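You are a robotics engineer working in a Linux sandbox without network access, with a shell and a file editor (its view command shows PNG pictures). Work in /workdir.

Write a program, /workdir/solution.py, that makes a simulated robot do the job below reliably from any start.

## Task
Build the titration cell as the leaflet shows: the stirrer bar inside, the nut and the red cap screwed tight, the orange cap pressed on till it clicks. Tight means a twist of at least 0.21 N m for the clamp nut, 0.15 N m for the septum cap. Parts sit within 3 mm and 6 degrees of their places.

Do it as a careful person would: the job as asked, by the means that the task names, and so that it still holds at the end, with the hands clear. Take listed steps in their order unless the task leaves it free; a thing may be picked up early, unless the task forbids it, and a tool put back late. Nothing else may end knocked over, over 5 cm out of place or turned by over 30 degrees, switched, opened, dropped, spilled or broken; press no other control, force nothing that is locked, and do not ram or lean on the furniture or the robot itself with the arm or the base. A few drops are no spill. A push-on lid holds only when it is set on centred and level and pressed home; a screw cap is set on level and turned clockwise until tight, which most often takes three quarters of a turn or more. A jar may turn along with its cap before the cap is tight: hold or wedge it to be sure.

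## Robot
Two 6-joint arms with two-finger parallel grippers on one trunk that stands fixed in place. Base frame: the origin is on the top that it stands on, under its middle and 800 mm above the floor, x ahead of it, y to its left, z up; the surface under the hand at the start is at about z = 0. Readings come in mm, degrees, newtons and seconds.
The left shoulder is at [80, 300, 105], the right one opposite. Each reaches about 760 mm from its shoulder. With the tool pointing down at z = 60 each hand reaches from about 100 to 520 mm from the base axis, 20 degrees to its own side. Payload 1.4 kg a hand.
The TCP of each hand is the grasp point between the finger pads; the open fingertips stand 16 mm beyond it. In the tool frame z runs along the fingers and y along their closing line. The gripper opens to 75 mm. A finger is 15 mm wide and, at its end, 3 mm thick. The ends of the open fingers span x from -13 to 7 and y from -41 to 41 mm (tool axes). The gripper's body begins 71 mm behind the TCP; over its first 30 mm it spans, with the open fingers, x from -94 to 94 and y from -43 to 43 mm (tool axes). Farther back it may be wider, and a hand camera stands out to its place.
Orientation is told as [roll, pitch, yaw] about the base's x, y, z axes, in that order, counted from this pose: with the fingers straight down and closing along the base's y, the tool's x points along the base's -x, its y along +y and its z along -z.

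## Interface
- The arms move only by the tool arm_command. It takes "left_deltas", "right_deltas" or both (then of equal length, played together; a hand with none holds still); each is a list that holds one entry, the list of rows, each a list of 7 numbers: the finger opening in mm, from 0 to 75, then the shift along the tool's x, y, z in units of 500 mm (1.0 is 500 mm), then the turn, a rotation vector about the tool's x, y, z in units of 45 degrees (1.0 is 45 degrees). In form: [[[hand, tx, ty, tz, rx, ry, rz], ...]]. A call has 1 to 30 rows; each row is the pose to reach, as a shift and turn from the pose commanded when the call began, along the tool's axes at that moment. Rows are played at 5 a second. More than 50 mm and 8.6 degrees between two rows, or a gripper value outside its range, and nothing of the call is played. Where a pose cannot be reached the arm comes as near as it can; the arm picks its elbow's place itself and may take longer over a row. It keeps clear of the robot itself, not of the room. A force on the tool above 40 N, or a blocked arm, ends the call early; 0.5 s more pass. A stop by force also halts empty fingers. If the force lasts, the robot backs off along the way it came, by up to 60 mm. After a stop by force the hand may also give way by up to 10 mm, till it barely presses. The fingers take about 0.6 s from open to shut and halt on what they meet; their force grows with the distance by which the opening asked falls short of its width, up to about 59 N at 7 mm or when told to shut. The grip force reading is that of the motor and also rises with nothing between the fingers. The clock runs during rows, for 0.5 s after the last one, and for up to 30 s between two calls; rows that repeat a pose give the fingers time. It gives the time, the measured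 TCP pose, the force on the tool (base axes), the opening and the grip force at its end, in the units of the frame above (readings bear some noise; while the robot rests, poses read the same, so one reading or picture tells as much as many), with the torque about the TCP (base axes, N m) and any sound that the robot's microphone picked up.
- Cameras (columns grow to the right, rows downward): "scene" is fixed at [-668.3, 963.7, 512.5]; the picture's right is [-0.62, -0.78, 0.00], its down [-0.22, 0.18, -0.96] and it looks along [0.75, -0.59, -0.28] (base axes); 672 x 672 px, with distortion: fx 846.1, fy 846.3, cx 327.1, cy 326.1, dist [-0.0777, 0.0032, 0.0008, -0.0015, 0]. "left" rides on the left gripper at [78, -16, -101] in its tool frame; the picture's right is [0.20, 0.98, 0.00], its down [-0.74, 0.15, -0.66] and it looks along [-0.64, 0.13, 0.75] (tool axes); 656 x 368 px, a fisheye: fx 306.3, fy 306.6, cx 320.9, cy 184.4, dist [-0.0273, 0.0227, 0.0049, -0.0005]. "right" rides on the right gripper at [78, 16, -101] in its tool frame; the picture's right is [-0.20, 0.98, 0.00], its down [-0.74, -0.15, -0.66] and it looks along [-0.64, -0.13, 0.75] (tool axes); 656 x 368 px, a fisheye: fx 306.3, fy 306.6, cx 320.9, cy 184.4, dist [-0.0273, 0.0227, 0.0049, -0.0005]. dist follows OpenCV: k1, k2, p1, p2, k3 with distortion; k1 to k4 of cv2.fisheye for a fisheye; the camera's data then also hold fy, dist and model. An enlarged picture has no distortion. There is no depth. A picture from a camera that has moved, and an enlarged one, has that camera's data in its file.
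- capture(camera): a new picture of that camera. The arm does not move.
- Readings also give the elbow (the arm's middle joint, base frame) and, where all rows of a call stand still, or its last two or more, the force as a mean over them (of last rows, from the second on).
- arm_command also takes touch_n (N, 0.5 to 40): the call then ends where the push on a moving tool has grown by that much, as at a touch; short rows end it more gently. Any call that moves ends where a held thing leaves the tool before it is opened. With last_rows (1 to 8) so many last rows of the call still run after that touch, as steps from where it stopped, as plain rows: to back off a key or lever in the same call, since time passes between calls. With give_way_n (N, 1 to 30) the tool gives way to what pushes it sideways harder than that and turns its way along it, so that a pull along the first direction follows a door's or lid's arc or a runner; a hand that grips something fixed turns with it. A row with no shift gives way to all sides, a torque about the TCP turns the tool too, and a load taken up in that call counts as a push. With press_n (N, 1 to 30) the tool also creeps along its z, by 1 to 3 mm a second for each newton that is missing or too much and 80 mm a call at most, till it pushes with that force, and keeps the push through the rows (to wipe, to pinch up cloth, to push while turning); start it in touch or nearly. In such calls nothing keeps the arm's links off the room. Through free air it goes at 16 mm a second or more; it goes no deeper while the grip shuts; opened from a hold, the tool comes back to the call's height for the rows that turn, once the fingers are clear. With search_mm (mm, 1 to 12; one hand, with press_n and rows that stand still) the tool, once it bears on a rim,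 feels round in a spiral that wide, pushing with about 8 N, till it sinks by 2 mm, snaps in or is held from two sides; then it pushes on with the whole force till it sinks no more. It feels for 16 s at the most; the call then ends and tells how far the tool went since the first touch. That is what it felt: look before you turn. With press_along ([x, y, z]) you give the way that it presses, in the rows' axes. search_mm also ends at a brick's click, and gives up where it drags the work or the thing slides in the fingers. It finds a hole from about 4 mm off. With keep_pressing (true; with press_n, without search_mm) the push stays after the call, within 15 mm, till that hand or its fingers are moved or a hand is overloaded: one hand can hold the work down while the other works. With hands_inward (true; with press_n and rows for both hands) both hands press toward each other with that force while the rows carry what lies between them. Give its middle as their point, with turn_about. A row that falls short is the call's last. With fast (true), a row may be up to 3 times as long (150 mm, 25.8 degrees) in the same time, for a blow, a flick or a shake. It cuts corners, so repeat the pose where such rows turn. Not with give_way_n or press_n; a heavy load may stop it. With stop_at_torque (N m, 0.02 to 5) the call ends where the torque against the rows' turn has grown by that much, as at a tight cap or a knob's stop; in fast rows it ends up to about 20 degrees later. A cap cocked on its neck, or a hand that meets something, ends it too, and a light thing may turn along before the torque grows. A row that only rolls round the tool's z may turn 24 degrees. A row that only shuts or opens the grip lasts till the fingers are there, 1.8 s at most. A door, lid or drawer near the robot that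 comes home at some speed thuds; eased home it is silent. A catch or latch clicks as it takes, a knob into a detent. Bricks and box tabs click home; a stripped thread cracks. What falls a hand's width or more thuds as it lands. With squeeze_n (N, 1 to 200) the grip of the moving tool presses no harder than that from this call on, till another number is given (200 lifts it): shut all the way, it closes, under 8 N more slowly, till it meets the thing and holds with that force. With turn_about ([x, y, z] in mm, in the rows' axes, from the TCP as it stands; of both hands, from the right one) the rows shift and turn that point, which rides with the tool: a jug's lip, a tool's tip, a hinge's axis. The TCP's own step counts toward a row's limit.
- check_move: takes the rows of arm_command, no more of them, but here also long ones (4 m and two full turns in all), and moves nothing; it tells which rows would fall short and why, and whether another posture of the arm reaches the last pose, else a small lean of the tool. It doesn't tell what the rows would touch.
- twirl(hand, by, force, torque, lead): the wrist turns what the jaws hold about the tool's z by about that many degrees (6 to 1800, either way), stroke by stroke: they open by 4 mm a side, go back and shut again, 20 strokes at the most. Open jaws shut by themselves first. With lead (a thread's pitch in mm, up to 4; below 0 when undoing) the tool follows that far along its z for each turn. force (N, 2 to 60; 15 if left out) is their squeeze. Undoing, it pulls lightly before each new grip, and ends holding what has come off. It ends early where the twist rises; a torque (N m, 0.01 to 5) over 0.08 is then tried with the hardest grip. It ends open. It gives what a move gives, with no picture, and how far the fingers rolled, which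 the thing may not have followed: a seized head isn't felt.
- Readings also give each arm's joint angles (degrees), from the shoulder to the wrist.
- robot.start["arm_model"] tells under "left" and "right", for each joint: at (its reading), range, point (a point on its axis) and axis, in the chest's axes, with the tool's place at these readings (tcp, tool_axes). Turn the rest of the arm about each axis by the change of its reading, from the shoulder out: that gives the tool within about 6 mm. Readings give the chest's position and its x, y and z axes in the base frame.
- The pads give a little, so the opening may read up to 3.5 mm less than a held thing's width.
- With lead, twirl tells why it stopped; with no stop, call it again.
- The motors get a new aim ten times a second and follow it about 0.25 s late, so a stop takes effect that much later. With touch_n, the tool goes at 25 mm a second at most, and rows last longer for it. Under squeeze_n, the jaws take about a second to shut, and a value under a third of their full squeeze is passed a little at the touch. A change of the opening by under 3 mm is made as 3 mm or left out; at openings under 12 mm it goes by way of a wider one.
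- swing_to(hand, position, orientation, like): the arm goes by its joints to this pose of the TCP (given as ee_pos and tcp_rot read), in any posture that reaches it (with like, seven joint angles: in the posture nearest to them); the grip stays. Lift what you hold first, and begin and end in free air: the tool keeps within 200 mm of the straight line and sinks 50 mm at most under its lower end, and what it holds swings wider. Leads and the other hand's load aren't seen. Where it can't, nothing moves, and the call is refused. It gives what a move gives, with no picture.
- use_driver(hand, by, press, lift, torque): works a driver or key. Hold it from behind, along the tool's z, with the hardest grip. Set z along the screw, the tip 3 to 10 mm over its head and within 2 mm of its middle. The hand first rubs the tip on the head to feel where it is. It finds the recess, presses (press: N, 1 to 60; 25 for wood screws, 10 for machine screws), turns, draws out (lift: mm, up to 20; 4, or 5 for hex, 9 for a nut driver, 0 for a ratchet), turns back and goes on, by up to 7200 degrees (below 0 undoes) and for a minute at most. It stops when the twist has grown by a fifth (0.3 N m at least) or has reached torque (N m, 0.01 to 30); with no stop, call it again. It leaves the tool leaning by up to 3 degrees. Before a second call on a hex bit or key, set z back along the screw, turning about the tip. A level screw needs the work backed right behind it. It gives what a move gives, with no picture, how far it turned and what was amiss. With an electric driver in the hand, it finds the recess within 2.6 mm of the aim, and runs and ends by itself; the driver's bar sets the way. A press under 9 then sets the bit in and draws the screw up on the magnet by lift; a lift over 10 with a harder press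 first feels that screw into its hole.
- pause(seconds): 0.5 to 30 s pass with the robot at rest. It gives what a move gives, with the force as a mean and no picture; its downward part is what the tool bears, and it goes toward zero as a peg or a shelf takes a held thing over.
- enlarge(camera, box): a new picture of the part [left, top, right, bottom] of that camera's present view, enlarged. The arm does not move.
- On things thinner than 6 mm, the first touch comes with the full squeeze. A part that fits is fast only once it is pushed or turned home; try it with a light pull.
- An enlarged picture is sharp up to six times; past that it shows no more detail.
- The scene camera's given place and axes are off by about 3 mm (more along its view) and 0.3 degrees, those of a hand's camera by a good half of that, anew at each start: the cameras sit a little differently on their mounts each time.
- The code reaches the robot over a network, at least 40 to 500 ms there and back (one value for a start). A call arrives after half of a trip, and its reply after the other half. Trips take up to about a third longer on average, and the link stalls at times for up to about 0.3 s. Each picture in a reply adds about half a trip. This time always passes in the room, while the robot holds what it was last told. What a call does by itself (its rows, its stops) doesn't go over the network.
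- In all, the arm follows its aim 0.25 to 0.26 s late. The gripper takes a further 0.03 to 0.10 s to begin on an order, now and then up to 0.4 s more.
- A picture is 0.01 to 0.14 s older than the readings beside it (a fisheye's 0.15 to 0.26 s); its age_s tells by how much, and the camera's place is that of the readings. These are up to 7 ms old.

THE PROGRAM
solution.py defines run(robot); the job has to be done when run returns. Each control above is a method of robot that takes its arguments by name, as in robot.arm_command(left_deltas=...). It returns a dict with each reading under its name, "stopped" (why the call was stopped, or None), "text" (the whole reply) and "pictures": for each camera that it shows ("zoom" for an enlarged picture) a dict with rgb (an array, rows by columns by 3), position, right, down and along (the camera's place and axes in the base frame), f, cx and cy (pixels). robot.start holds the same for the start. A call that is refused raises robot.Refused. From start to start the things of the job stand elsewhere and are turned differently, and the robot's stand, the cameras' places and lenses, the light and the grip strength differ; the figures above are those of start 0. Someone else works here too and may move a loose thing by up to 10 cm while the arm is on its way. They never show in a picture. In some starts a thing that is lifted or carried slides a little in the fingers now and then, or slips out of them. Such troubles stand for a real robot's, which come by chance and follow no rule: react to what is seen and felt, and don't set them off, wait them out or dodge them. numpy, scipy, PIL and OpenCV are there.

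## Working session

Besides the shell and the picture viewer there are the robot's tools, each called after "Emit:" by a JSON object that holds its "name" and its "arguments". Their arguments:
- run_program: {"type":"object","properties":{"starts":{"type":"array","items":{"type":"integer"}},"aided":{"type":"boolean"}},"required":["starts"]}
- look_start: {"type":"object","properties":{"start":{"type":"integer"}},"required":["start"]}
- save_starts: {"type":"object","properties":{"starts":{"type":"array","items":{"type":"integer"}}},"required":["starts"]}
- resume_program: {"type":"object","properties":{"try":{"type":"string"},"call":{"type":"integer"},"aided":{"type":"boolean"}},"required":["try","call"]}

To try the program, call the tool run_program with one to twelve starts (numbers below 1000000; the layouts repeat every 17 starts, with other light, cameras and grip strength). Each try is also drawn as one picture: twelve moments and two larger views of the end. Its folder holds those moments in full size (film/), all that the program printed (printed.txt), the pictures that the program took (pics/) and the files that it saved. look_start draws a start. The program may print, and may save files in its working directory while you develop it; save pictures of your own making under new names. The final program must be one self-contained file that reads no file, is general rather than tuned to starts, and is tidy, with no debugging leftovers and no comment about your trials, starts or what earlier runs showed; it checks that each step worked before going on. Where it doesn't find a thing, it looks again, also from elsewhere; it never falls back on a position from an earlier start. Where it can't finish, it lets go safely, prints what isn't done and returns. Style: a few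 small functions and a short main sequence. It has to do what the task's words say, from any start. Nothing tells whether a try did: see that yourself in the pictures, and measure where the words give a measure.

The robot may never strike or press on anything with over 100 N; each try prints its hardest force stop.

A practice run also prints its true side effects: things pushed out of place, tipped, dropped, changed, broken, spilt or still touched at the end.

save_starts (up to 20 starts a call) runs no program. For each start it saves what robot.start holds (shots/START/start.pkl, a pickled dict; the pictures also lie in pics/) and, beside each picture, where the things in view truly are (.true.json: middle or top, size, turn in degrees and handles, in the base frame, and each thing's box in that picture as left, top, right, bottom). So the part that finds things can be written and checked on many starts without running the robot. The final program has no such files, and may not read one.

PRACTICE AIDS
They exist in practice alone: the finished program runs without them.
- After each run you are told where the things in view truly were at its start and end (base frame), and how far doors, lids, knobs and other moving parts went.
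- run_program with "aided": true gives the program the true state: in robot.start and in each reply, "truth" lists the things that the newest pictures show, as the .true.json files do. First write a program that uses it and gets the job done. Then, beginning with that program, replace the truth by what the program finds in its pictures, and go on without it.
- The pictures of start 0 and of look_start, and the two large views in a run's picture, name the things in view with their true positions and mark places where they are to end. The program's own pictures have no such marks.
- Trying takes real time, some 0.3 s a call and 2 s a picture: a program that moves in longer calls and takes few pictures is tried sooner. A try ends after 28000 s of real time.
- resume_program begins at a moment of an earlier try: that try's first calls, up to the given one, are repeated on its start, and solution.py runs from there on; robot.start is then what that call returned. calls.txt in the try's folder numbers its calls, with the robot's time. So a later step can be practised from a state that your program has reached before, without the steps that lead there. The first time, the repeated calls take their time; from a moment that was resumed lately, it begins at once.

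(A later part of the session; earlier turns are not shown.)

```bash
cd /workdir && cat src/60_planning.py src/70_rig.py
```

```text
# ---------------------------------------------------------------- planning

LEANS = np.array([-70, -60, -45, -25, -12, 0, 8, 16, 22, 28, 34, 40, 46, 52, 60, 70, 80])
BEARINGS = np.arange(0, 360, 10)
FINGER_CLOUDS = {sign: np.vstack([p[p[:, 2] > -12] for p in [skin(solids, 3)]]
                                 + [p[p[:, 2] <= -12] for p in [skin(solids, 10)]])
                 for sign, solids in FINGERS.items()}
PALM_CLOUDS = {side: skin(solids, 14) for side, solids in PALMS.items()}
AIRS = (12, 6, 4)  # by how much the fingers open wider than a part to take it, the less where room is short
SLACK = 8  # and to leave it
ASLANT = 15  # the least tilt at which the stirrer bar is let go, so that it lies down under the electrodes
HOVER = 12  # how high a part is held over the one that takes it before it goes down
ROUTE_LIFTS = [(0, 0), (0, 25), (25, 0), (15, 15), (30, 30), (45, 45), (30, 90), (90, 30), (90, 90)]
SIGHT = unit([-0.42, 0, 1])  # a line of sight that passes in front of the fingertips


class Mishap(Exception):
    """A step went wrong and may be tried anew."""


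class Stuck(Exception):
    """A step cannot be done."""


def other(side):
    return "left" if side == "right" else "right"


def hand_cloud(side, opening):
    return np.vstack([FINGER_CLOUDS[sign] + [0, sign * opening / 2, 0] for sign in FINGERS] + [PALM_CLOUDS[side]])


def arm_cloud(bends):
    """Points around the links beyond the shoulder, for a stack of postures."""
    spine = np.concatenate([np.linspace(bends[:, i], bends[:, i + 1], n, axis=1)[:, skip:]
                            for i, n, skip in ((0, 9, 5), (1, 9, 1), (2, 3, 1))], 1)
    return (spine[:, :, None] + 38 * STAR).reshape(len(bends), -1, 3)


def robot_cloud(world, side, tools):
    tools = np.reshape(tools, (-1, 4, 4))
    return np.vstack([*carry(tools, hand_cloud(side, 50)), *arm_cloud(world.links[side].solve(tools)[2])])


class Room:
    """The obstacles around the hands: the bench, the robot's columns and the things not in a hand."""

    def __init__(self, world, without=(), extra=(), floor=0):
        self.world, self.floor = world, floor
        clouds = [carry(world[name], PARTS[name].cloud) for name in world.things
                  if name not in without and world.parent[name] not in SIDES]
        self.tree = cKDTree(np.vstack([FIXTURES, *clouds, *extra]))

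    def distance(self, points, limit):
        near = self.tree.query(points, distance_upper_bound=limit + 10)[0]
        return np.minimum(near, points[..., 2] + 2 - self.floor)

    def clearance(self, side, tools, cloud, limit):
        """The free gap around a hand and its arm; it counts for less away from the fingertips."""
        allowance = np.clip((-8 - cloud[:, 2]) / 8, 0, 7)
        hand = (self.distance(carry(tools, cloud), limit) - allowance).min(1)
        arm = self.distance(arm_cloud(self.world.links[side].solve(tools)[2]), limit + 15).min(1) - 15
        return np.minimum(np.minimum(hand, arm), limit)

    def rate(self, side, tools, opening, rise=(0, 0, 0), wanted=6):
        """How well a hand gets into each of the poses along `rise`: 1 is at ease, 0 not at all."""
        score, cloud = np.ones(len(tools)), hand_cloud(side, opening)
        stations = [pose(np.multiply(rise, share)) for share in ((0, 1, 0.25, 0.55) if np.any(rise) else (0,))]
        for station in stations:
            room = self.world.links[side].solve(station @ tools, self.world.flaws[side][:6])[1]
            score = np.minimum(score, (room - 3) / 9)
        for station in stations:
            on = score > 0
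            if on.any():
                gaps = self.clearance(side, station @ tools[on], cloud, wanted)
                score[on] = np.minimum(score[on], (gaps / wanted - 0.3) / 0.7)
        return np.maximum(score, 0)


def grasp(part, lean, bearing, pad=PAD):
    """A tool pose in the part's frame with the part's axis running through the middle of the pads."""
    down = np.array([np.sin(np.radians(lean)), 0, np.cos(np.radians(lean))])
    below = max((corner - pad) @ down for corner in ([7, 0, 15.5], [-4, 0, 15.5]))
    return leaning(part.tips + UP * below, bearing, lean) @ pose(-pad)


def upright(T):
    return T[2, 2] > 0.8


def levelled(part, T):
    """The pose of a round part spun about its axis so that its y is level."""
    if not part.round:
        return T
    y = unit(np.cross(UP, T[:3, 2])) if T[2, 2] < 0.99 else unit(np.cross(T[:3, 2], [1, 0, 0]))
    return pose(T[:3, 3], np.c_[np.cross(y, T[:3, 2]), y, T[:3, 2]])


def grasps(part, pad=PAD):
    return np.array([grasp(part, lean, bearing, pad) for lean in LEANS for bearing in BEARINGS])


def rate_holds(room, side, name, T, tools, air, seated=False):
    """Scores for tool poses that take a part at a pose, or that push it into its seat and leave it."""
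    part = PARTS[name]
    scores = room.rate(side, tools, part.width + air, UP * lift_of(name, T), 6 if air >= SLACK else 3)
    for i in np.flatnonzero(scores) if seated and part.push else ():
        scores[i] *= np.clip(room.world.links[side].most_push(tools[i], T[:3, 3]) / part.push, 0, 1) ** 8
    return scores


def rate_grasps(world, name, T, pad, air, seated=False):
    """Scores for all grasps of a part at a pose, by side, lean and bearing."""
    part = PARTS[name]
    room = Room(world, [name], [] if part.round else [carry(T, part.cloud)])
    scores = np.array([rate_holds(room, side, name, T, T @ grasps(part, pad), air, seated) for side in SIDES])
    return scores.reshape(len(SIDES), len(LEANS), -1) * (1 - 0.004 * abs(LEANS[:, None] - 18))


def middle_best(scores):
    """The best bearing, and of equally good ones the one with the best neighbours."""
    around = sum(0.05 / k * (np.roll(scores, k) + np.roll(scores, -k)) for k in range(1, 9))
    return np.argmax(scores + around * (scores > 0))


def common_grasp(part, pick, place):
    """The best grasp for both ends of a move: its score, side, lean and bearing."""
    if part.round:
        place = place.max(2, keepdims=True)
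    both = np.minimum(pick, place) + 0.05 * pick * place
    s, k, _ = np.unravel_index(both.argmax(), both.shape)
    b = middle_best(pick[s, k]) if part.round else both[s, k].argmax()
    return both.max(), list(SIDES)[s], LEANS[k], BEARINGS[b]


def seat_pose(world, name):
    return world[PARTS[name].host] @ pose(PARTS[name].seat)


def lift_of(name, T):
    """How far a part has to rise to be free of the bench, of its holder or of its seat."""
    if T[2, 3] > 55:
        return max(PARTS[name].travel + HOVER, 30)
    return 40 + (50 - T[2, 3] if upright(T) and PARTS[name].foot and T[2, 3] > 3 else 0)


def free_spots(room, part, sides):
    """Bare places on the bench that suit the given hands, the handiest first."""
    spots = np.array([(x, y, 12) for x in range(140, 461, 20) for y in range(-440, 441, 20)], float)
    free = room.tree.query(spots)[0] - max(norm(part.hull[:, :2], axis=1).max(), 15)
    cost = sum(abs(norm(spots[:, :2] - (60, 300 * SIDES[side]), axis=1) - 300) ** 2 / 100 for side in sides)
    cost = np.where(free > 25, cost + 4 * np.maximum(80 - free, 0), np.inf)
    for _ in range(2):
        spot = spots[cost.argmin()]
        if np.isfinite(cost.min()):
            yield spot * [1, 1, 0]
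        cost[norm(spots - spot, axis=1) < 90] = np.inf


def stopovers(world, name, T, pick, place):
    """Resting poses on the bench to try between a part's place and its seat."""
    part, sides = PARTS[name], [list(SIDES)[scores.max((1, 2)).argmax()] for scores in (pick, place)]
    for spot in free_spots(Room(world, [name]), part, sides):
        for turn in () if part.foot else (0,) if part.round else (0, 90, 45, 135):
            yield pose(spot) @ spin(turn)
        for turn in () if upright(T) else (0, 90, 180, 270):
            yield pose(spot) @ spin(turn - heading(T[:3, 2])) @ pose(UP * T[2, 3], T[:3, :3])


def plan_move(world, name):
    """How to take a part: the side, the grasp in its frame, the fingers' opening and, if its seat
    cannot be reached with any grasp that gets at it, a pose on the bench where it can be taken anew."""
    part, T = PARTS[name], levelled(PARTS[name], world[name])
    pad = PAD if upright(T) else PAD_END
    place = rate_grasps(world, name, levelled(part, seat_pose(world, name)), pad, SLACK, True)
    if name == BAR:
        place = np.stack([place[:, abs(LEANS - lean) >= ASLANT].max(1) for lean in LEANS], 1)
    for air in AIRS:
        pick = rate_grasps(world, name, T, pad, air)
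        if pick.max() > 0.25:
            break
    best, stopover = common_grasp(part, pick, place), None
    for rest in stopovers(world, name, T, pick, place) if best[0] < 0.25 else ():
        there = rate_grasps(world, name, rest, pad, AIRS[0])
        first = common_grasp(part, pick, there)
        score = 0.7 * min(first[0], common_grasp(part, there, place)[0])
        if score > best[0]:
            best, stopover = (score, *first[1:]), rest
        if best[0] > 0.4:
            break
    if best[0] <= 0:
        raise Mishap(f"no way to bring the {name} to its place")
    return best[1], inv(world[name]) @ T @ grasp(part, *best[2:], pad), part.width + air, stopover


def holding_turn(world, side, name, T, seated):
    """The turn of a part's pose that suits the hand that holds it."""
    part, held = PARTS[name], world.local[name]
    turns = np.array([spin(b) for b in (BEARINGS if part.round and upright(T) else [0])])
    if name == BAR and seated:
        turns = np.array([turn for turn in grasps(part) @ held if angle(turn[:3, 2], UP) > ASLANT - 3])
    scores = rate_holds(Room(world), side, name, T, T @ turns @ inv(held), SLACK if seated else AIRS[0], seated)
    return turns[middle_best(scores)]


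def route(world, side, goal, load=()):
    """A row of readings that takes a hand to a pose, high and clear of everything."""
    link, others = world.links[side], robot_cloud(world, other(side), world[other(side)])
    room, cloud = Room(world, extra=[others]), np.vstack([hand_cloud(side, world.opening[side])[::4], *load])
    ends = link.solve(np.array([world.read[side], world.reading_for(side, goal)]))[0]
    truly = world[side] @ inv(world.read[side]), goal @ inv(world.reading_for(side, goal))

    def raised(q, by):
        q = np.clip(q, link.range[:, 0] + 6, link.range[:, 1] - 6)
        return np.r_[q[0], link.raised(0, 0)[1:5], q[5]] if by > 50 else q - [0, by, 0, 0, 0, 0]

    def walk(up, down):
        stops = [ends[0], raised(ends[0], up), raised(ends[1], down), ends[1]]
        steps = [np.linspace(a, b, int(np.max(abs(b - a) * [1, 1, 1, 0.7, 0.7, 0.5]) / 4) + 2)[1:]
                 for a, b in zip(stops, stops[1:]) if norm(b - a) > 0]
        reads = np.array([link.forward(q)[0] for q in np.vstack([ends[0], *steps])])
        tools = np.where(np.arange(len(reads))[:, None, None] < len(reads) / 2, *truly) @ reads
        off_axis = norm((carry(reads, link.crank[None])[:, 0] - link.base)[:, :2], axis=1)
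        gaps = np.minimum(room.clearance(side, tools, cloud, 35), off_axis - 55)
        moves = np.diff(tools[:, :3, 3], axis=0)
        low = carry(tools[1:], cloud)[..., 2].min(1) < 140
        cost = norm(moves, axis=1).sum() + 4 * norm(moves[low, :2], axis=1).sum() + 3 * (35 - gaps).sum()
        return cost + 1e4 * np.maximum(min(10, gaps[0] - 1, gaps[-1] - 1) - gaps.min(), 0), reads

    return min((walk(*lifts) for lifts in ROUTE_LIFTS), key=lambda way: way[0])[1]


def viewpoint(world, side, targets, distance, keep_off=(), unlike=(), without=None, bodies=(), floor=0):
    """A pose from which a hand's camera sees the target points, from another side than given eyes."""
    middle, camera = np.mean(targets, 0), world.local[side + " camera"][:3, 3]
    tools = np.array([leaning((0, 0, 0), b, lean) for lean in (0, 12, 24, 36, 48) for b in range(0, 360, 15)] * 3)
    rays = tools[:, :3, :3] @ SIGHT
    eyes = middle - rays * distance * np.repeat([1, 1.25, 1.6], len(tools) // 3)[:, None]
    tools[:, :3, 3] = eyes - tools[:, :3, :3] @ camera
    score = Room(world, extra=keep_off, floor=floor).rate(side, tools, 75, wanted=55)
    score *= np.exp(-((rays[:, 2] + 0.65) / 0.5) ** 2) * (distance / norm(eyes - middle, axis=1))
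    for eye in unlike:
        score *= np.clip(norm(np.cross(rays, unit(middle - eye)), axis=1) + 0.1, 0, 0.95)
    for i in np.flatnonzero(score):
        screens = world.screens(eyes[i], middle, 30, without) + list(bodies)
        score[i] *= (1.05 - hidden(eyes[i], np.array(targets), screens).mean()) ** 2
        for cloud in keep_off:
            offsets = cloud - eyes[i]
            nearer = offsets @ rays[i] < norm(middle - eyes[i]) - 70
            score[i] *= np.clip(norm(np.cross(offsets[nearer], rays[i]), axis=1).min(initial=50) / 25, 0.1, 1)
    return tools[score.argmax()] if score.max() > 0 else None


# ---------------------------------------------------------------- moving and looking

def line(A, B, mm=25, degrees=6):
    step = gap(A, B)
    count = int(max(norm(step[:3]) / mm, norm(step[3:]) / degrees)) + 1
    return [nudged(A, step * (k + 1) / count) for k in range(count)]


class Rig:
    """The robot, steered in the frame in which its cameras see the things."""

    def __init__(self, robot):
        self.robot, self.reply, self.world = robot, robot.start, World(robot.start)
        self.aim, self.grip = dict(self.world.read), {side: 75 for side in SIDES}
        self.heard, self.taken_from = "", None
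        self.lenses = {side: View(robot.start["pictures"][side], side + " camera") for side in SIDES}

    def play(self, side, poses, rest=0, **options):
        """Command a hand through poses, given as readings.  True if it was not stopped."""
        poses = [T for A, B in zip([self.aim[side], *poses], poses) for T in line(A, B, 30, 7)]
        poses += (poses or [self.aim[side]])[-1:] * rest
        for k in range(0, len(poses), 30):
            R, steps = self.aim[side][:3, :3], [gap(self.aim[side], T) for T in poses[k:k + 30]]
            rows = [[self.grip[side], *(d[:3] @ R / 500).tolist(), *(d[3:] @ R / 45).tolist()] for d in steps]
            self.reply = self.robot.arm_command(**{side + "_deltas": [rows]}, **options)
            self.aim[side] = poses[k:k + 30][-1]
            self.heard += "".join(row for row in self.reply["text"].splitlines() if row.startswith("heard"))
            for hand in SIDES:
                self.world.moved(hand, tool_pose(self.reply, hand), self.reply[hand + "_opening"])
            halted = self.reply["stopped"] or "out of reach" in self.reply["text"]
            if halted:
                self.aim[side] = self.world.read[side]
            self.check_hold()
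            if halted:
                return False
        return True

    def check_hold(self):
        for side in SIDES:
            for name in self.load(side):
                if self.world.opening[side] < 0.6 * PARTS[name].width - 1:
                    self.world.hand_over(name, None)
                    raise Mishap(f"the {name} slipped out of the fingers")

    def fingers(self, side, opening, **options):
        self.grip[side] = opening
        self.play(side, [], rest=4, **options)
        return self.world.opening[side]

    def shift(self, side, by, mm=10):
        return self.play(side, line(self.aim[side], shifted(self.aim[side], by), mm), rest=1)

    def settle(self, side, goal, tolerance=0.6, point=PAD, tries=5):
        """Bring a hand through free air to a true pose, till one point of it is within tolerance."""
        wanted = self.world.reading_for(side, goal)
        for k in range(tries):
            self.aim[side] = read = self.world.read[side]
            error = gap(read, wanted)
            if norm(carry(read, point) - carry(wanted, point)) < tolerance and norm(error[3:]) < 1.5 * tolerance:
                break
            if not self.play(side, line(read, nudged(read, error * (0.8 if k else 1)), 10, 3), rest=2):
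                return False
        return True

    def load(self, side):
        return [name for name in self.world.things if self.world.parent[name] == side]

    def travel(self, side, goal):
        """Take a hand to a true pose, high over everything.  True if it got there."""
        load = [carry(self.world.local[name], PARTS[name].cloud[::12]) for name in self.load(side)]
        reads = route(self.world, side, goal, load)
        self.aim[side] = reads[0]
        if self.play(side, reads[1:], rest=2):
            return True
        got_to = np.argmin([norm(gap(self.world.read[side], read)) for read in reads])
        self.play(side, reads[max(got_to - 3, 0):got_to][::-1], rest=1)
        return False

    def park(self, side, turret=40, roll=-70):
        """Hold a hand high; by default out of the way, with its camera turned to the middle of the bench."""
        link = self.world.links[side]
        read = link.forward(link.raised(turret, roll))[0]
        if norm(gap(self.world.read[side], read)) > 15:
            self.travel(side, self.world.true_tool(side, read)[0])

    def reach(self, side, goal):
        """Travel to a pose, if need be with the other hand out of the way."""
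        if not self.travel(side, goal):
            self.park(other(side))
            if not self.travel(side, goal):
                raise Mishap(f"the {side} hand was stopped on its way")

    def picture(self, side, points=None):
        """What a hand's camera sees, enlarged around some points if given."""
        lens = self.lenses[side]
        lens.T = self.world[side + " camera"]
        uv = np.zeros((0, 2)) if points is None else lens.project(points)
        uv = uv[lens.inside(uv, -20)]
        if len(uv):
            half = np.clip(np.ptp(uv, axis=0).max() / 2 + 10, 55, 180)
            middle = np.clip((uv.min(0) + uv.max(0)) / 2, half, lens.size - half)
            frame = np.r_[middle - half, middle + half].astype(int).tolist()
            picture = self.robot.enlarge(camera=side, box=frame)["pictures"]["zoom"]
        else:
            picture = self.robot.capture(camera=side)["pictures"][side]
        view = View(picture, side + " camera")
        view.T, view.cast = lens.T, lens.cast
        return view

    def look(self, side, name, least=SEEN):
        """Measure a thing in a new picture; True if it was seen."""
        margin = 0.6 * STAR[:, None] * self.world.reach(name, side + " camera")
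        points = np.vstack(carry(self.world[name], PARTS[name].hull) + margin)
        return self.world.measure(self.picture(side, points), name, least)
```

```bash
cd /workdir && cat src/75_finding.py
```

```text
# ---------------------------------------------------------------- finding things

HUES = {"red": (2, 9, 0.25), "orange": (23.5, 8, 0.3), "green": (137, 25, 0.22), "blue": (222, 7, 0.45),
        "yellow": (44, 10, 0.3), "brass": (48, 17, 0.25), "tan": (42, 20, 0.1), "pale blue": (208, 8, 0.2)}
POSTS = [(10, 60), (-40, 90), (-60, 110), (-20, -90), (10, -110)]  # turret and roll of the raised hand
ANCHORS, HOLDERS = ["lid", "stand"], ["electrode holder", "stopper holder"]
SMALL = [name for colour in [*HUES, "grey"] for name in STEPS if PARTS[name].round and PARTS[name].colour == colour]


def bench(cell, height=0):
    """A grid of places over the bench."""
    x, y = np.meshgrid(np.arange(-80, 660, cell), np.arange(-680, 680, cell), indexing="ij")
    return np.dstack([x, y, np.full(x.shape, height)]).astype(float)


def from_above(view, image, places):
    """The values of an image at those of the places that are near enough to the camera."""
    values = cv2.remap(np.float32(image), np.float32(view.project(places)), None, cv2.INTER_LINEAR)
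    return values * (norm(places - view.eye, axis=2) < 600)


def tint(view, colour):
    """How well each pixel has a colour (0 to 1), with the camera's cast taken out."""
    hue, saturation, value = cv2.split(cv2.cvtColor(np.float32(view.smooth / view.cast / 255), cv2.COLOR_RGB2HSV))
    if colour in HUES:
        middle, width, least = HUES[colour]
        glare = 0.6 * ((middle + 60) % 120 - 60) * (view.smooth.max(2) > 240)  # glare shifts the hue this way
        off = wrap(hue - middle) - np.clip(wrap(hue - middle), np.minimum(glare, 0), np.maximum(glare, 0))
        return np.exp(-(off / width) ** 4) * np.clip((saturation - least) / 0.08 + 0.5, 0, 1)
    if colour == "white":
        strength = (value - 0.33) / 0.15
    else:
        around = cv2.medianBlur(np.uint8(np.clip(value * 255, 0, 255)), 35) / 255
        strength = (abs(np.log((value + 0.05) / (around + 0.05))) - 0.04) / 0.25
    return np.float32(np.clip(strength, 0, 1) * np.clip((0.3 - saturation) / 0.1, 0, 1))


def silhouette(view, clouds):
    """The pixels within the outline of any of some convex clouds."""
    mask = np.zeros(view.rgb.shape[:2], np.uint8)
    for points in clouds:
        points = points[(points - view.eye) @ view.T[:3, 2] > 5]
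        if len(points) > 2:
            cv2.fillConvexPoly(mask, cv2.convexHull(np.int32(np.clip(view.project(points), -9e3, 9e3).round())), 1)
    return mask


def pieces(bodies):
    return [carry(T, solid.rough) for solids, T in bodies for solid in solids]


def uncovered(world, view, colour="white"):
    """The pixels that show neither the robot nor a known thing that could pass for this colour."""
    plain = [] if colour in ("white", "grey", "pale blue") else ["stand", *HOLDERS]
    bodies = [(PARTS[name].solids, world[name]) for name in world.things if name not in plain]
    return 1 - cv2.dilate(silhouette(view, pieces(bodies + world.both_arms() + MOUNTS)), np.ones((5, 5)))


def spots(world, view, part):
    """Places where a picture shows a patch of a part's colour and size, the clearest first."""
    cell = max(2, part.mark_radius / 5)
    places, radius = bench(cell, part.mark[2] + part.foot), part.mark_radius / cell
    free = uncovered(world, view, part.colour)
    plan, shown = (from_above(view, image, places) for image in (tint(view, part.colour) * free, free))
    middle, around = (cv2.GaussianBlur(plan, (0, 0), k * radius) for k in (0.6, 1.6))
    score = (middle - 1.3 * around) * (cv2.GaussianBlur(shown, (0, 0), 0.6 * radius) > 0.6)
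    peaks = (score == cv2.dilate(score, np.ones((int(2 * radius) | 1,) * 2))) & (score > 0.06)
    return places[peaks][np.argsort(-score[peaks])]


def likeness(world, view, part, T):
    """How well a part's colour fills its outline and stays inside it (at most 1)."""
    paint, free = tint(view, part.colour), uncovered(world, view, part.colour)
    inside = silhouette(view, [carry(T, part.paint)])
    width = int(0.2 * np.sqrt(inside.sum())) + 1
    around = cv2.dilate(inside, np.ones((2 * width + 1,) * 2)) * (1 - inside)
    return (((2 * paint - 1) * inside - paint * around) * free).sum() / ((inside * free).sum() + 20)


def rests(name):
    """The ways in which a thing may rest, each with the doubt in its tilt and turn."""
    part = PARTS[name]
    if not part.round:
        return [([spin(a) for a in range(0, 180 if name in HOLDERS else 360, 10)], (0.2, 0.2, 10))]
    lying = pose(UP * part.width / 2, rot([0, 90, 0])) @ pose(-np.array(part.tips))
    return [([pose(UP * part.foot)], (1, 1, 1) if part.foot else (0.2, 0.2, 1)),
            ([spin(a) @ lying for a in range(0, 360, 15)], (5, 5, 10))]


def on_ray(eye, point, height):
    return eye + (point - eye) * (height - eye[2]) / (point[2] - eye[2])


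def recognise(world, view, name, spot):
    """Fit a thing to a spot of its colour.  Returns its share of edges, its likely pose and what the fit teaches."""
    part, best = PARTS[name], (0, 0, None, None)
    for poses, degrees in rests(name):
        guesses = [shifted(T, on_ray(view.eye, spot, mark[2]) - mark) for T in poses for mark in [carry(T, part.mark)]]
        view.screens = world.screens(view.eye, spot, 2 * part.size) + world.both_arms()
        for T in seek(view, part.solids, guesses, 4 + part.mark_radius * 0.7, 0.3 + part.size / 50, 4):
            place = on_ray(view.eye, T[:3, 3], poses[0][2, 3])
            prior = pose(place, T[:3, :3]), spread((50, 50, 1 if place[2] > 3 else 0.2), degrees)
            world.put(name, *prior)
            (share, lesson), shown = world.match(view, name, 1 + part.size / 25), world.shows(view, name)
            world.forget(name)
            if share > FOUND and shown > 0.5:
                plain = name in ANCHORS or part.colour == "grey"
                colour = 4 * (share - 0.6) if plain else likeness(world, view, part, nudged(prior[0], lesson[2]))
                LOG.append((name, share, colour, shown, nudged(prior[0], lesson[2])))
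                if share + colour > best[0] and (plain or colour > 0.1):
                    best = (share + colour, share - 0.12 * plain, prior, lesson)
    return best[1:]


LOG = []


def missing(world, names):
    return [name for name in names if not world.knows(name)]


def scan(rig, side, names):
    """Look for the named things in a hand's present view, and closely at what may be one."""
    world, view = rig.world, rig.picture(side)
    for name in missing(world, names):
        part, view.T = PARTS[name], world[view.camera]
        for spot in spots(world, view, part)[:3 if part.round else 5]:
            if part.round or recognise(world, view, name, spot)[0] > SEEN:
                around = spot + STAR * (norm(part.hull - part.mark, axis=1).max() + 10)
                share, prior, lesson = recognise(world, rig.picture(side, around), name, spot)
                if share > 0.5:
                    world.put(name, *prior)
                    world.learn(*lesson)
                    break
    view.T = world[view.camera]
    return view


def tour(rig):
    """Take each hand, held high, through its posts; yields the side at each of them."""
    for side in SIDES:
        rig.grip[side] = 10
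        for post in POSTS:
            rig.park(side, *post)
            yield side
        rig.park(side)


def measure_anchors(rig, side):
    world = rig.world
    for name in filter(world.knows, ANCHORS):
        if world.shows(rig.lenses[side], name) > 0.6 and norm(gap(world[name], world[side + " camera"])[:3]) < 600:
            rig.look(side, name, CLEAR)


def place_leaflet(world, sightings):
    """Find the pose at which the leaflet looks white in all pictures, and the bench around it does not."""
    slope = np.linspace((0, -91, 7), (0, 30, 180), 10)
    inside = [*np.linspace((-204, -91, 7), (204, -91, 7), 20), *(slope + (204, 0, 0)), *(slope - (204, 0, 0))]
    outside = [*np.linspace((-204, -106, 0), (204, -106, 0), 20), *(slope + (218, 0, 0)), *(slope - (218, 0, 0))]
    best = np.array([540.0, 0, -90])
    for span, count in (((130, 600, 15), (21, 61, 7)), ((14, 60, 5), (9, 25, 9))):
        tries = best + np.array(list(itertools.product(*map(np.linspace, np.negative(span), span, count))))
        places = carry(np.array([pose((x, y, 0)) @ spin(turn) for x, y, turn in tries]), np.array(inside + outside))
        white, shown = sum(np.array([from_above(view, image, places) for image in images]) for view, *images in sightings)
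        score = (2 * white - shown) / (shown + 1) @ np.repeat([1, -0.7], 40) / 68
        best = tries[score.argmax()]
    LOG.append(score.max())
    if score.max() > 0.1:
        world.put("leaflet", pose((*best[:2], 0)) @ spin(best[2]), spread(3, 1))


def survey(rig):
    """Find everything.  The lid and the stand come first, as they show the arms' flaws."""
    world, sightings = rig.world, []
    for side in tour(rig):
        measure_anchors(rig, side)
        if missing(world, ANCHORS):
            scan(rig, side, ANCHORS)
    for side in tour(rig):
        measure_anchors(rig, side)
        view = scan(rig, side, ANCHORS + HOLDERS)
        free = uncovered(world, view)
        sightings.append((view, tint(view, "white") * free, free))
    place_leaflet(world, sightings)
    search(rig, ANCHORS + HOLDERS)
    for side in tour(rig):
        if missing(world, SMALL):
            scan(rig, side, SMALL)
    search(rig, SMALL)


def visit(rig, points, eyes, name=None):
    """Take a hand to where it sees some points, from high up and unlike earlier eyes.  Returns its side."""
    world = rig.world
    for side in sorted(SIDES, key=lambda side: -SIDES[side] * points[:, 1].mean()):
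        rig.park(other(side))
        keep_off = [robot_cloud(world, other(side), world[other(side)])]
        goal = viewpoint(world, side, points, 300, keep_off, eyes[-2:], name, floor=105)
        rig.grip[side] = 10
        if goal is not None and rig.travel(side, goal):
            eyes.append(world[side + " camera"][:3, 3])
            return side
    return None


def search(rig, names, near=None):
    """Look from ever new places, first around a given one, till the named things are found."""
    world, places = rig.world, bench(20, 10)
    need = np.float32(norm(places[..., :2] - (60, 0), axis=2) < 620) * (places[..., 0] < 590)
    if near is not None:
        need *= 1 + 100 * np.exp(-(norm(places[..., :2] - near[:2], axis=2) / 110) ** 2)
    need *= Room(world).tree.query(places)[0] > 5
    eyes = []
    for _ in range(30):
        if not missing(world, names):
            break
        target = places.reshape(-1, 3)[cv2.GaussianBlur(need, (0, 0), 2.5).argmax()]
        side = visit(rig, target + circle(6) * 30, eyes)
        if side:
            view = scan(rig, side, names)
            near_enough = norm(places - view.eye, axis=2) < 480
            need *= 1 - 0.85 * from_above(view, uncovered(world, view), places) * near_enough
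        need *= 1 - 0.6 * np.float32(norm(places - target, axis=2) < 60)


def inspect(rig, name):
    """Look at where a thing should be, if need be from a second side.  True if it is there."""
    world, part, eyes = rig.world, PARTS[name], []
    for _ in range(2):
        side = visit(rig, carry(world[name], part.cloud[::len(part.cloud) // 20]), eyes, name)
        if side and rig.look(side, name, 0.5):
            return True
    return False


def find_again(rig, name, near):
    """Search for a thing that is not where it was: a large one from the posts, a small one from nearby."""
    world = rig.world
    world.forget(name)
    for side in () if PARTS[name].round else tour(rig):
        scan(rig, side, [name])
        if world.knows(name):
            break
    search(rig, [name], near)
```

```bash
cd /workdir && cat src/80_skills.py src/90_main.py
```

```text
# ---------------------------------------------------------------- taking and leaving

FIRM, LIGHT = 200, 12  # the squeeze to hold with, and one at which the fingers slip before a thread suffers


def check_stand(rig):
    """Make sure that the stand, the largest obstacle, has not moved, if any camera faces it."""
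    facing = [side for side in SIDES if rig.world.shows(rig.lenses[side], "stand") > 0.6]
    if facing and not any(rig.look(side, "stand", 0.4) for side in facing):
        raise Mishap("the stand is not where it was")


def grab(rig, side, name, held, opening):
    """Come down on a part, looking at it on the way, and shut the fingers at a pose in its frame."""
    world = rig.world
    lift = UP * lift_of(name, world[name])
    rig.park(other(side))
    rig.grip[side] = opening
    rig.reach(side, shifted(world[name] @ held, lift))
    check_stand(rig)
    for height in (lift, UP * 14, UP * 0):
        rig.settle(side, shifted(world[name] @ held, height), 1.0)
        if not rig.look(side, name):
            raise Mishap(f"the {name} is not where it was")
    rig.settle(side, world[name] @ held, 0.7)
    rig.taken_from = world.read[side], inv(world[side]) @ world[name]
    pinch(rig, side, name, FIRM)
    centre_in_hand(world, side, name)


def take(rig, name):
    """Pick a part up, by way of stopovers on the bench if it needs them.  Returns the hand."""
    world = rig.world
    for _ in range(4):
        side, held, opening, stopover = plan_move(world, name)
        grab(rig, side, name, held, opening)
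        rig.shift(side, UP * lift_of(name, world[name]), 5)
        allow_slip(world, name)
        rig.look(side, name)
        if stopover is None:
            return side
        set_down(rig, side, name, stopover @ holding_turn(world, side, name, stopover, False))
    raise Mishap(f"no hold on the {name} suits its seat")


def pinch(rig, side, name, squeeze):
    if abs(rig.fingers(side, 0, squeeze_n=squeeze) - PARTS[name].width + 1.5) > 4:
        raise Mishap(f"the fingers missed the {name}")


def at_grip(world, name, mm, degrees):
    """The doubt of a held part that may have shifted, and turned about the spot where it is held."""
    arm = lever(-world.local[name][:3, :3] @ PARTS[name].tips)
    return arm @ spread(mm, degrees) @ arm.T


def centre_in_hand(world, side, name):
    """The fingers have drawn a part into their middle plane, and it moves with them."""
    world.hand_over(name, side)
    world.loosen(name, at_grip(world, name, (0.3, 3, 0.3), (3, 1, 3)))
    T = world.local[name]
    axis, grip = T[:3, 2], carry(T, PARTS[name].tips)
    rows = np.array([[0, 1, 0, 0, 0, 0], [0, 0, 0, *np.cross(axis, [0, 1, 0])]]) @ lever(grip - T[:3, 3])
    world.constrain(name, rows, [-grip[1], -np.degrees(axis[1])], [0.15, 0.4])


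def allow_slip(world, name):
    """Allow for a held part having slid down or swung between the fingers."""
    down = np.r_[world[world.parent[name]][2, :3] * [1, 0, 1], 0, 0, 0]
    world.loosen(name, np.outer(down, down) + at_grip(world, name, (0.25, 0.03, 0.25), (0.1, 1.5, 0.1)))


def lower(rig, side, name, floor, slow_over):
    """Let a held part down till it rests on something or is 3 mm under a height; slowly over another."""
    world = rig.world

    def behind():
        return (world.read[side] - rig.aim[side])[2, 3]

    for _ in range(20):
        height = world[name][2, 3]
        if behind() > 5 or height < floor - 3:
            break
        rig.shift(side, -UP * min(max(height - floor, 0) + 3, 7 if height > slow_over else 20), 1.5)
    rig.shift(side, UP * max(behind() - 3, 0), 1.5)


def let_go(rig, side, name, parent):
    """Open the fingers and draw them away."""
    world = rig.world
    world.hand_over(name, parent)
    world.loosen(name, spread(1, 1.5))
    rig.aim[side] = world.read[side]
    rig.fingers(side, PARTS[name].width + SLACK, squeeze_n=FIRM)
    rig.shift(side, UP * 28 - world[side][:3, 2] * 10, 5)


def set_down(rig, side, name, rest):
    """Leave a held part at a pose on the bench or in its holder."""
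    world = rig.world
    rig.reach(side, shifted(rest @ inv(world.local[name]), UP * lift_of(name, rest)))
    allow_slip(world, name)
    rig.look(side, name)
    rig.settle(side, shifted(rest @ inv(world.local[name]), UP * (lift_of(name, rest) - 22)))
    lower(rig, side, name, rest[2, 3] - 6, 0)
    let_go(rig, side, name, None)
    world.loosen(name, spread((1, 1, 5), 1))
    tilt = swing(world[name][:3, 2], rest[:3, 2])
    world.constrain(name, np.eye(6)[2:5], [rest[2, 3] - world[name][2, 3], *tilt[:2]], [0.2, 0.3, 0.3])


# ---------------------------------------------------------------- fitting in

def hosts(name):
    return hosts(PARTS[name].host) + [PARTS[name].host] if PARTS[name].host else []


def off_seat(world, name):
    """How far a part is beside its seat and over it, and by how much it is turned against it."""
    part, T, seat = PARTS[name], world[name], seat_pose(world, name)
    offset = carry(T - seat, UP * part.travel)
    return norm(offset[:2]), offset[2], angle(T[:3, 2], seat[:3, 2]) if part.round else norm(gap(seat, T)[3:])


def in_seat(world, name, play):
    """Whether a part has entered its seat and is less than `play` over its end."""
    beside, over, turned_by = off_seat(world, name)
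    return beside < 3.5 and -3 < over < play and turned_by < 6


def post_watcher(rig, side, name, tool):
    """Put the free hand where its camera sees a held part's foot from another side than the working one."""
    world, part = rig.world, PARTS[name]
    eye = carry(tool, world.local[side + " camera"][:3, 3])
    foot = tool @ world.local[name]
    targets = np.vstack([carry(foot, circle(6) * part.width / 2 + UP * z) for z in (-4, 2, 8, 14)])
    tools = np.array([shifted(tool, UP * z) for z in (-part.travel, 0, 40)])
    keep_off = [robot_cloud(world, side, tools), robot_cloud(world, side, world[side])]
    goal = viewpoint(world, other(side), targets, 230, keep_off, [eye], name, world.arm_bodies(side, tool))
    rig.grip[other(side)] = 75
    return goal is not None and rig.travel(other(side), goal)


def look_at_seat(rig, hands, name):
    """Measure a part and the things that take it.  Returns which of them were seen."""
    world, seen = rig.world, set()
    around = np.vstack([carry(world[thing], PARTS[thing].hull) for thing in (name, PARTS[name].host)])
    for hand in hands:
        view = rig.picture(hand, around)
        for thing in [*hosts(name)[-2:], name]:
            if (thing == name or world.shows(view, thing) > 0.4) and world.measure(view, thing):
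                seen.add(thing)
    return seen


def over_seat(world, name, turn, height):
    """The tool pose that holds a part at a height over the mouth of its seat."""
    return shifted(seat_pose(world, name) @ turn @ inv(world.local[name]), UP * (PARTS[name].travel + height))


def bring(rig, side, name):
    """Carry a part to over its seat.  Returns its spin there, and the hands that watch it."""
    world = rig.world
    turn = holding_turn(world, side, name, seat_pose(world, name), True)
    watched = post_watcher(rig, side, name, over_seat(world, name, turn, 4))
    check_stand(rig)
    rig.reach(side, over_seat(world, name, turn, HOVER))
    return turn, [other(side), side] if watched else [side]


def align(rig, side, name, turn, hands):
    """Line a held part up just over the mouth of its seat."""
    world = rig.world
    entry = (0, 0, 0) if PARTS[name].round else PARTS["clamp nut"].seat  # the lid meets the stud first
    allow_slip(world, name)
    for height in (HOVER, 4, 4):
        rig.settle(side, over_seat(world, name, turn, height), 0.5, carry(world.local[name], entry))
        if not look_at_seat(rig, hands, name) > {name}:
            raise Mishap(f"the {name} cannot be seen over its seat")
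    rig.settle(side, over_seat(world, name, turn, 3), 0.4, carry(world.local[name], entry))


def press(rig, side, point, force):
    """Push straight down at a point, stir a little to overcome friction, and ease off again."""
    start, read = rig.aim[side], rig.world.read[side]
    ramp = [start @ inv(read) @ rig.world.links[side].straining(read, point, f)
            for f in np.linspace(0, force, int(force / 2) + 2)]
    stir = [shifted(ramp[-1], by) for by in circle(6) * 2.5]
    if rig.play(side, ramp[1:] + stir + ramp[-1:], rest=2):
        rig.play(side, ramp[-2::-1], rest=1)
    else:
        rig.play(side, [start], rest=1)


def clicked(rig):
    return "snap" in rig.heard or "click" in rig.heard


def push_home(rig, side, name, hands):
    """Let a part down and push it ever harder, as long as it is in line.  True if it is in."""
    world, part = rig.world, PARTS[name]
    floor = seat_pose(world, name)[2, 3]
    for force in range(0, part.push + 1, 5):
        if force > 10 and len(hands) > 1:
            rig.park(hands.pop(0))
        if force:
            press(rig, side, world[name][:3, 3], force)
        if not in_seat(world, name, part.rest + 2):
            lower(rig, side, name, floor, floor + part.travel - 5)
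        allow_slip(world, name)
        look_at_seat(rig, hands, name)
        beside, over, _ = off_seat(world, name)
        if name == CAP:
            if clicked(rig):
                return True
        elif in_seat(world, name, part.rest + 1) and (part.twist or force >= 10):
            return True
        if beside > 2.2 and over > max(part.travel - 3, part.rest + 2):
            return False
    return in_seat(world, name, 0.5 if name == CAP else part.rest + 2)


def insert(rig, side, name, turn, hands):
    """Get a part that is held over its seat into it, in a few attempts."""
    world, part = rig.world, PARTS[name]
    for _ in range(4):
        align(rig, side, name, turn, hands)
        if push_home(rig, side, name, hands):
            return
        rig.shift(side, UP * (part.travel + HOVER - off_seat(world, name)[1]), 3)
        world.unsettle(name)
    raise Mishap(f"the {name} does not go in")


def drop_in(rig, side, name, turn, hands):
    """Let the stirrer bar go just over the vessel's floor, and feel that it has left the fingers."""
    world = rig.world
    align(rig, side, name, turn, hands)
    if not rig.shift(side, -UP * (PARTS[name].travel + 3), 3):
        raise Mishap(f"the {name} does not go in")
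    let_go(rig, side, name, "stand")
    if rig.fingers(side, 0) > 3:
        world.hand_over(name, side)
        raise Mishap(f"the {name} is still in the fingers")
    world.forget(name)


# ---------------------------------------------------------------- screwing

def about(point, degrees):
    return pose(point) @ spin(degrees) @ pose(-point)


def stroke_range(world, side, name):
    """How far the hand can swing clockwise and back about a part's axis, in degrees."""
    room, axis = Room(world, [name]), world[name][:3, 3]
    steps = np.arange(1, 25) * 5
    free = [room.rate(side, np.array([about(axis, way * a) @ world[side] for a in steps]),
                      PARTS[name].width + AIRS[0], -UP * PARTS[name].rest) for way in (-1, 1)]
    return [5 * int(np.cumprod(scores > 0.25).sum()) for scores in free]


def swing_hand(rig, side, axis, degrees, step, **options):
    """Turn the hand's command about an upright axis, keeping the strain that it has."""
    world, count = rig.world, int(abs(degrees) / step) + 1
    strain = rig.aim[side] @ inv(world.read[side])
    turns = [about(axis, degrees * (k + 1) / count) for k in range(count)]
    return rig.play(side, [strain @ world.reading_for(side, T @ world[side]) for T in turns], rest=1, **options)


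def twist(rig, side, axis):
    """The torque (N m) with which a part resists being turned clockwise about its axis."""
    arm = (rig.world[side][:3, 3] - axis) / 1000
    return rig.reply[side + "_torque"][2] + np.cross(arm, rig.reply[side + "_wrist_force"])[2]


def regrip(rig, side, name, hold, squeeze):
    """Open, swing round to a hold given by the tool's pose against the part's origin, and shut again."""
    world = rig.world
    rig.aim[side] = world.read[side]
    rig.fingers(side, PARTS[name].width + AIRS[0])
    swing_hand(rig, side, world[name][:3, 3], gap(world[side], hold)[5], 6.5)
    world.loosen(name, spread((0.3, 0.3, 0.5), 0.3))
    if name not in look_at_seat(rig, [side], name) or off_seat(world, name)[0] > 3.5:
        raise Mishap(f"the {name} came off its thread")
    rig.settle(side, shifted(hold, world[name][:3, 3]), 0.8)
    pinch(rig, side, name, squeeze)


def tighten(rig, side, name):
    """Turn a firmly held part in small steps; True once it resists with the twist that it needs."""
    axis, turned_by, resisted = rig.world[name][:3, 3], 0, 0
    while turned_by < 20 and resisted < PARTS[name].twist:
        step = 2 if resisted < 0.12 else 0.7
        swing_hand(rig, side, axis, -step, 1)
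        turned_by, resisted = turned_by + step, twist(rig, side, axis)
    return resisted >= PARTS[name].twist


def screw(rig, side, name):
    """Run a part down its thread stroke by stroke in a light grip, then tighten it in a firm one."""
    world, part = rig.world, PARTS[name]
    rig.park(other(side))
    ahead, back = stroke_range(world, side, name)
    stroke = min(ahead + back, 120)
    if stroke < 20:
        raise Stuck(f"no room to turn the {name}")
    back = np.clip(stroke / 2, stroke - ahead, back)
    hold = spin(back) @ shifted(world[side], -world[name][:3, 3])
    world.hand_over(name, part.host)
    pinch(rig, side, name, LIGHT)
    degrees = stroke - back
    for _ in range(int(3600 / stroke)):
        axis, rig.aim[side] = world[name][:3, 3], shifted(world.read[side], -UP * 3)
        free = swing_hand(rig, side, axis, -degrees, 4.5, stop_at_torque=0.2) and twist(rig, side, axis) < 0.17
        if not free or in_seat(world, name, 0.2):
            regrip(rig, side, name, spin(min(15 - stroke / 2, 0)) @ hold, FIRM)
            if tighten(rig, side, name):
                return
        regrip(rig, side, name, hold, LIGHT)
        degrees = stroke
    raise Stuck(f"the {name} does not get tight")


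# ---------------------------------------------------------------- the job

def free_hands(rig):
    """Let go of what is in its seat, put back what is not, and take both hands away."""
    world = rig.world
    for side in SIDES:
        for name in rig.load(side):
            if in_seat(world, name, PARTS[name].rest + 2.5):
                let_go(rig, side, name, PARTS[name].host)
        if not rig.load(side):
            rig.aim[side] = world.read[side]
            rig.fingers(side, min(world.opening[side] + SLACK, 75), squeeze_n=FIRM)
        if world[side][2, 3] < 240:
            rig.shift(side, UP * 30 - world[side][:3, 2] * 10, 5)
        rig.park(side)
    for side in SIDES:
        for name in rig.load(side):
            read, held = rig.taken_from
            set_down(rig, side, name, world.true_tool(side, read)[0] @ held)
            rig.park(side)


def take_stock(rig, name):
    """After a mishap, see where the fixtures and the part now are; the part may have slid into its seat."""
    world, part = rig.world, PARTS[name]
    for fixture in filter(world.knows, ["stand", *HOLDERS]):
        if not inspect(rig, fixture):
            find_again(rig, fixture, world[fixture][:3, 3])
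    if not world.knows("stand"):
        raise Stuck("the stand is lost")
    last = world[name][:3, 3] if world.knows(name) else None
    if last is not None and name != BAR and off_seat(world, name)[0] < 15:
        world.put(name, pose(part.seat + UP * part.rest / 2), spread((1, 1, 2 + part.rest / 2), 2), part.host)
        if inspect(rig, name):
            return
    find_again(rig, name, last)
    if not world.knows(name):
        raise Stuck(f"the {name} is lost")


def install(rig, name):
    """Take a part, bring it into its seat, fasten it and check that it stays there."""
    world, part = rig.world, PARTS[name]
    if in_seat(world, name, part.rest + 2.5):
        side, held, opening, _ = plan_move(world, name)
        hands = [side]
        grab(rig, side, name, held, opening)
        if not push_home(rig, side, name, hands):
            raise Mishap(f"the {name} does not go in")
    else:
        side = take(rig, name)
        turn, hands = bring(rig, side, name)
        if name == BAR:
            return drop_in(rig, side, name, turn, hands)
        insert(rig, side, name, turn, hands)
    if part.twist:
        screw(rig, side, name)
        hands = [side]
    let_go(rig, side, name, part.host)
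    if name not in look_at_seat(rig, hands, name) or not in_seat(world, name, 2.5):
        raise Mishap(f"the {name} does not sit in its place")


def persist(rig, name):
    """Install a part; after a mishap, clear the hands, take stock and go on from there."""
    rig.heard = ""
    for attempt in range(6):
        try:
            if attempt:
                free_hands(rig)
                take_stock(rig, name)
            return install(rig, name)
        except Mishap as mishap:
            print(mishap)
    raise Stuck(f"the {name} could not be put in place")


def run(robot):
    rig, todo = Rig(robot), list(STEPS)
    try:
        for side in SIDES:
            rig.shift(side, UP * 15)
            rig.park(side)
        survey(rig)
        for name in missing(rig.world, ["stand", *STEPS]):
            raise Stuck(f"the {name} was not found")
        while todo:
            persist(rig, todo[0])
            print("in place:", todo.pop(0))
    except (Stuck, Mishap, robot.Refused) as trouble:
        print(f"{trouble}; not done: {', '.join(todo)}")
    try:
        free_hands(rig)
    except (Mishap, robot.Refused) as trouble:
        print(f"{trouble}; the hands may not be clear")
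```

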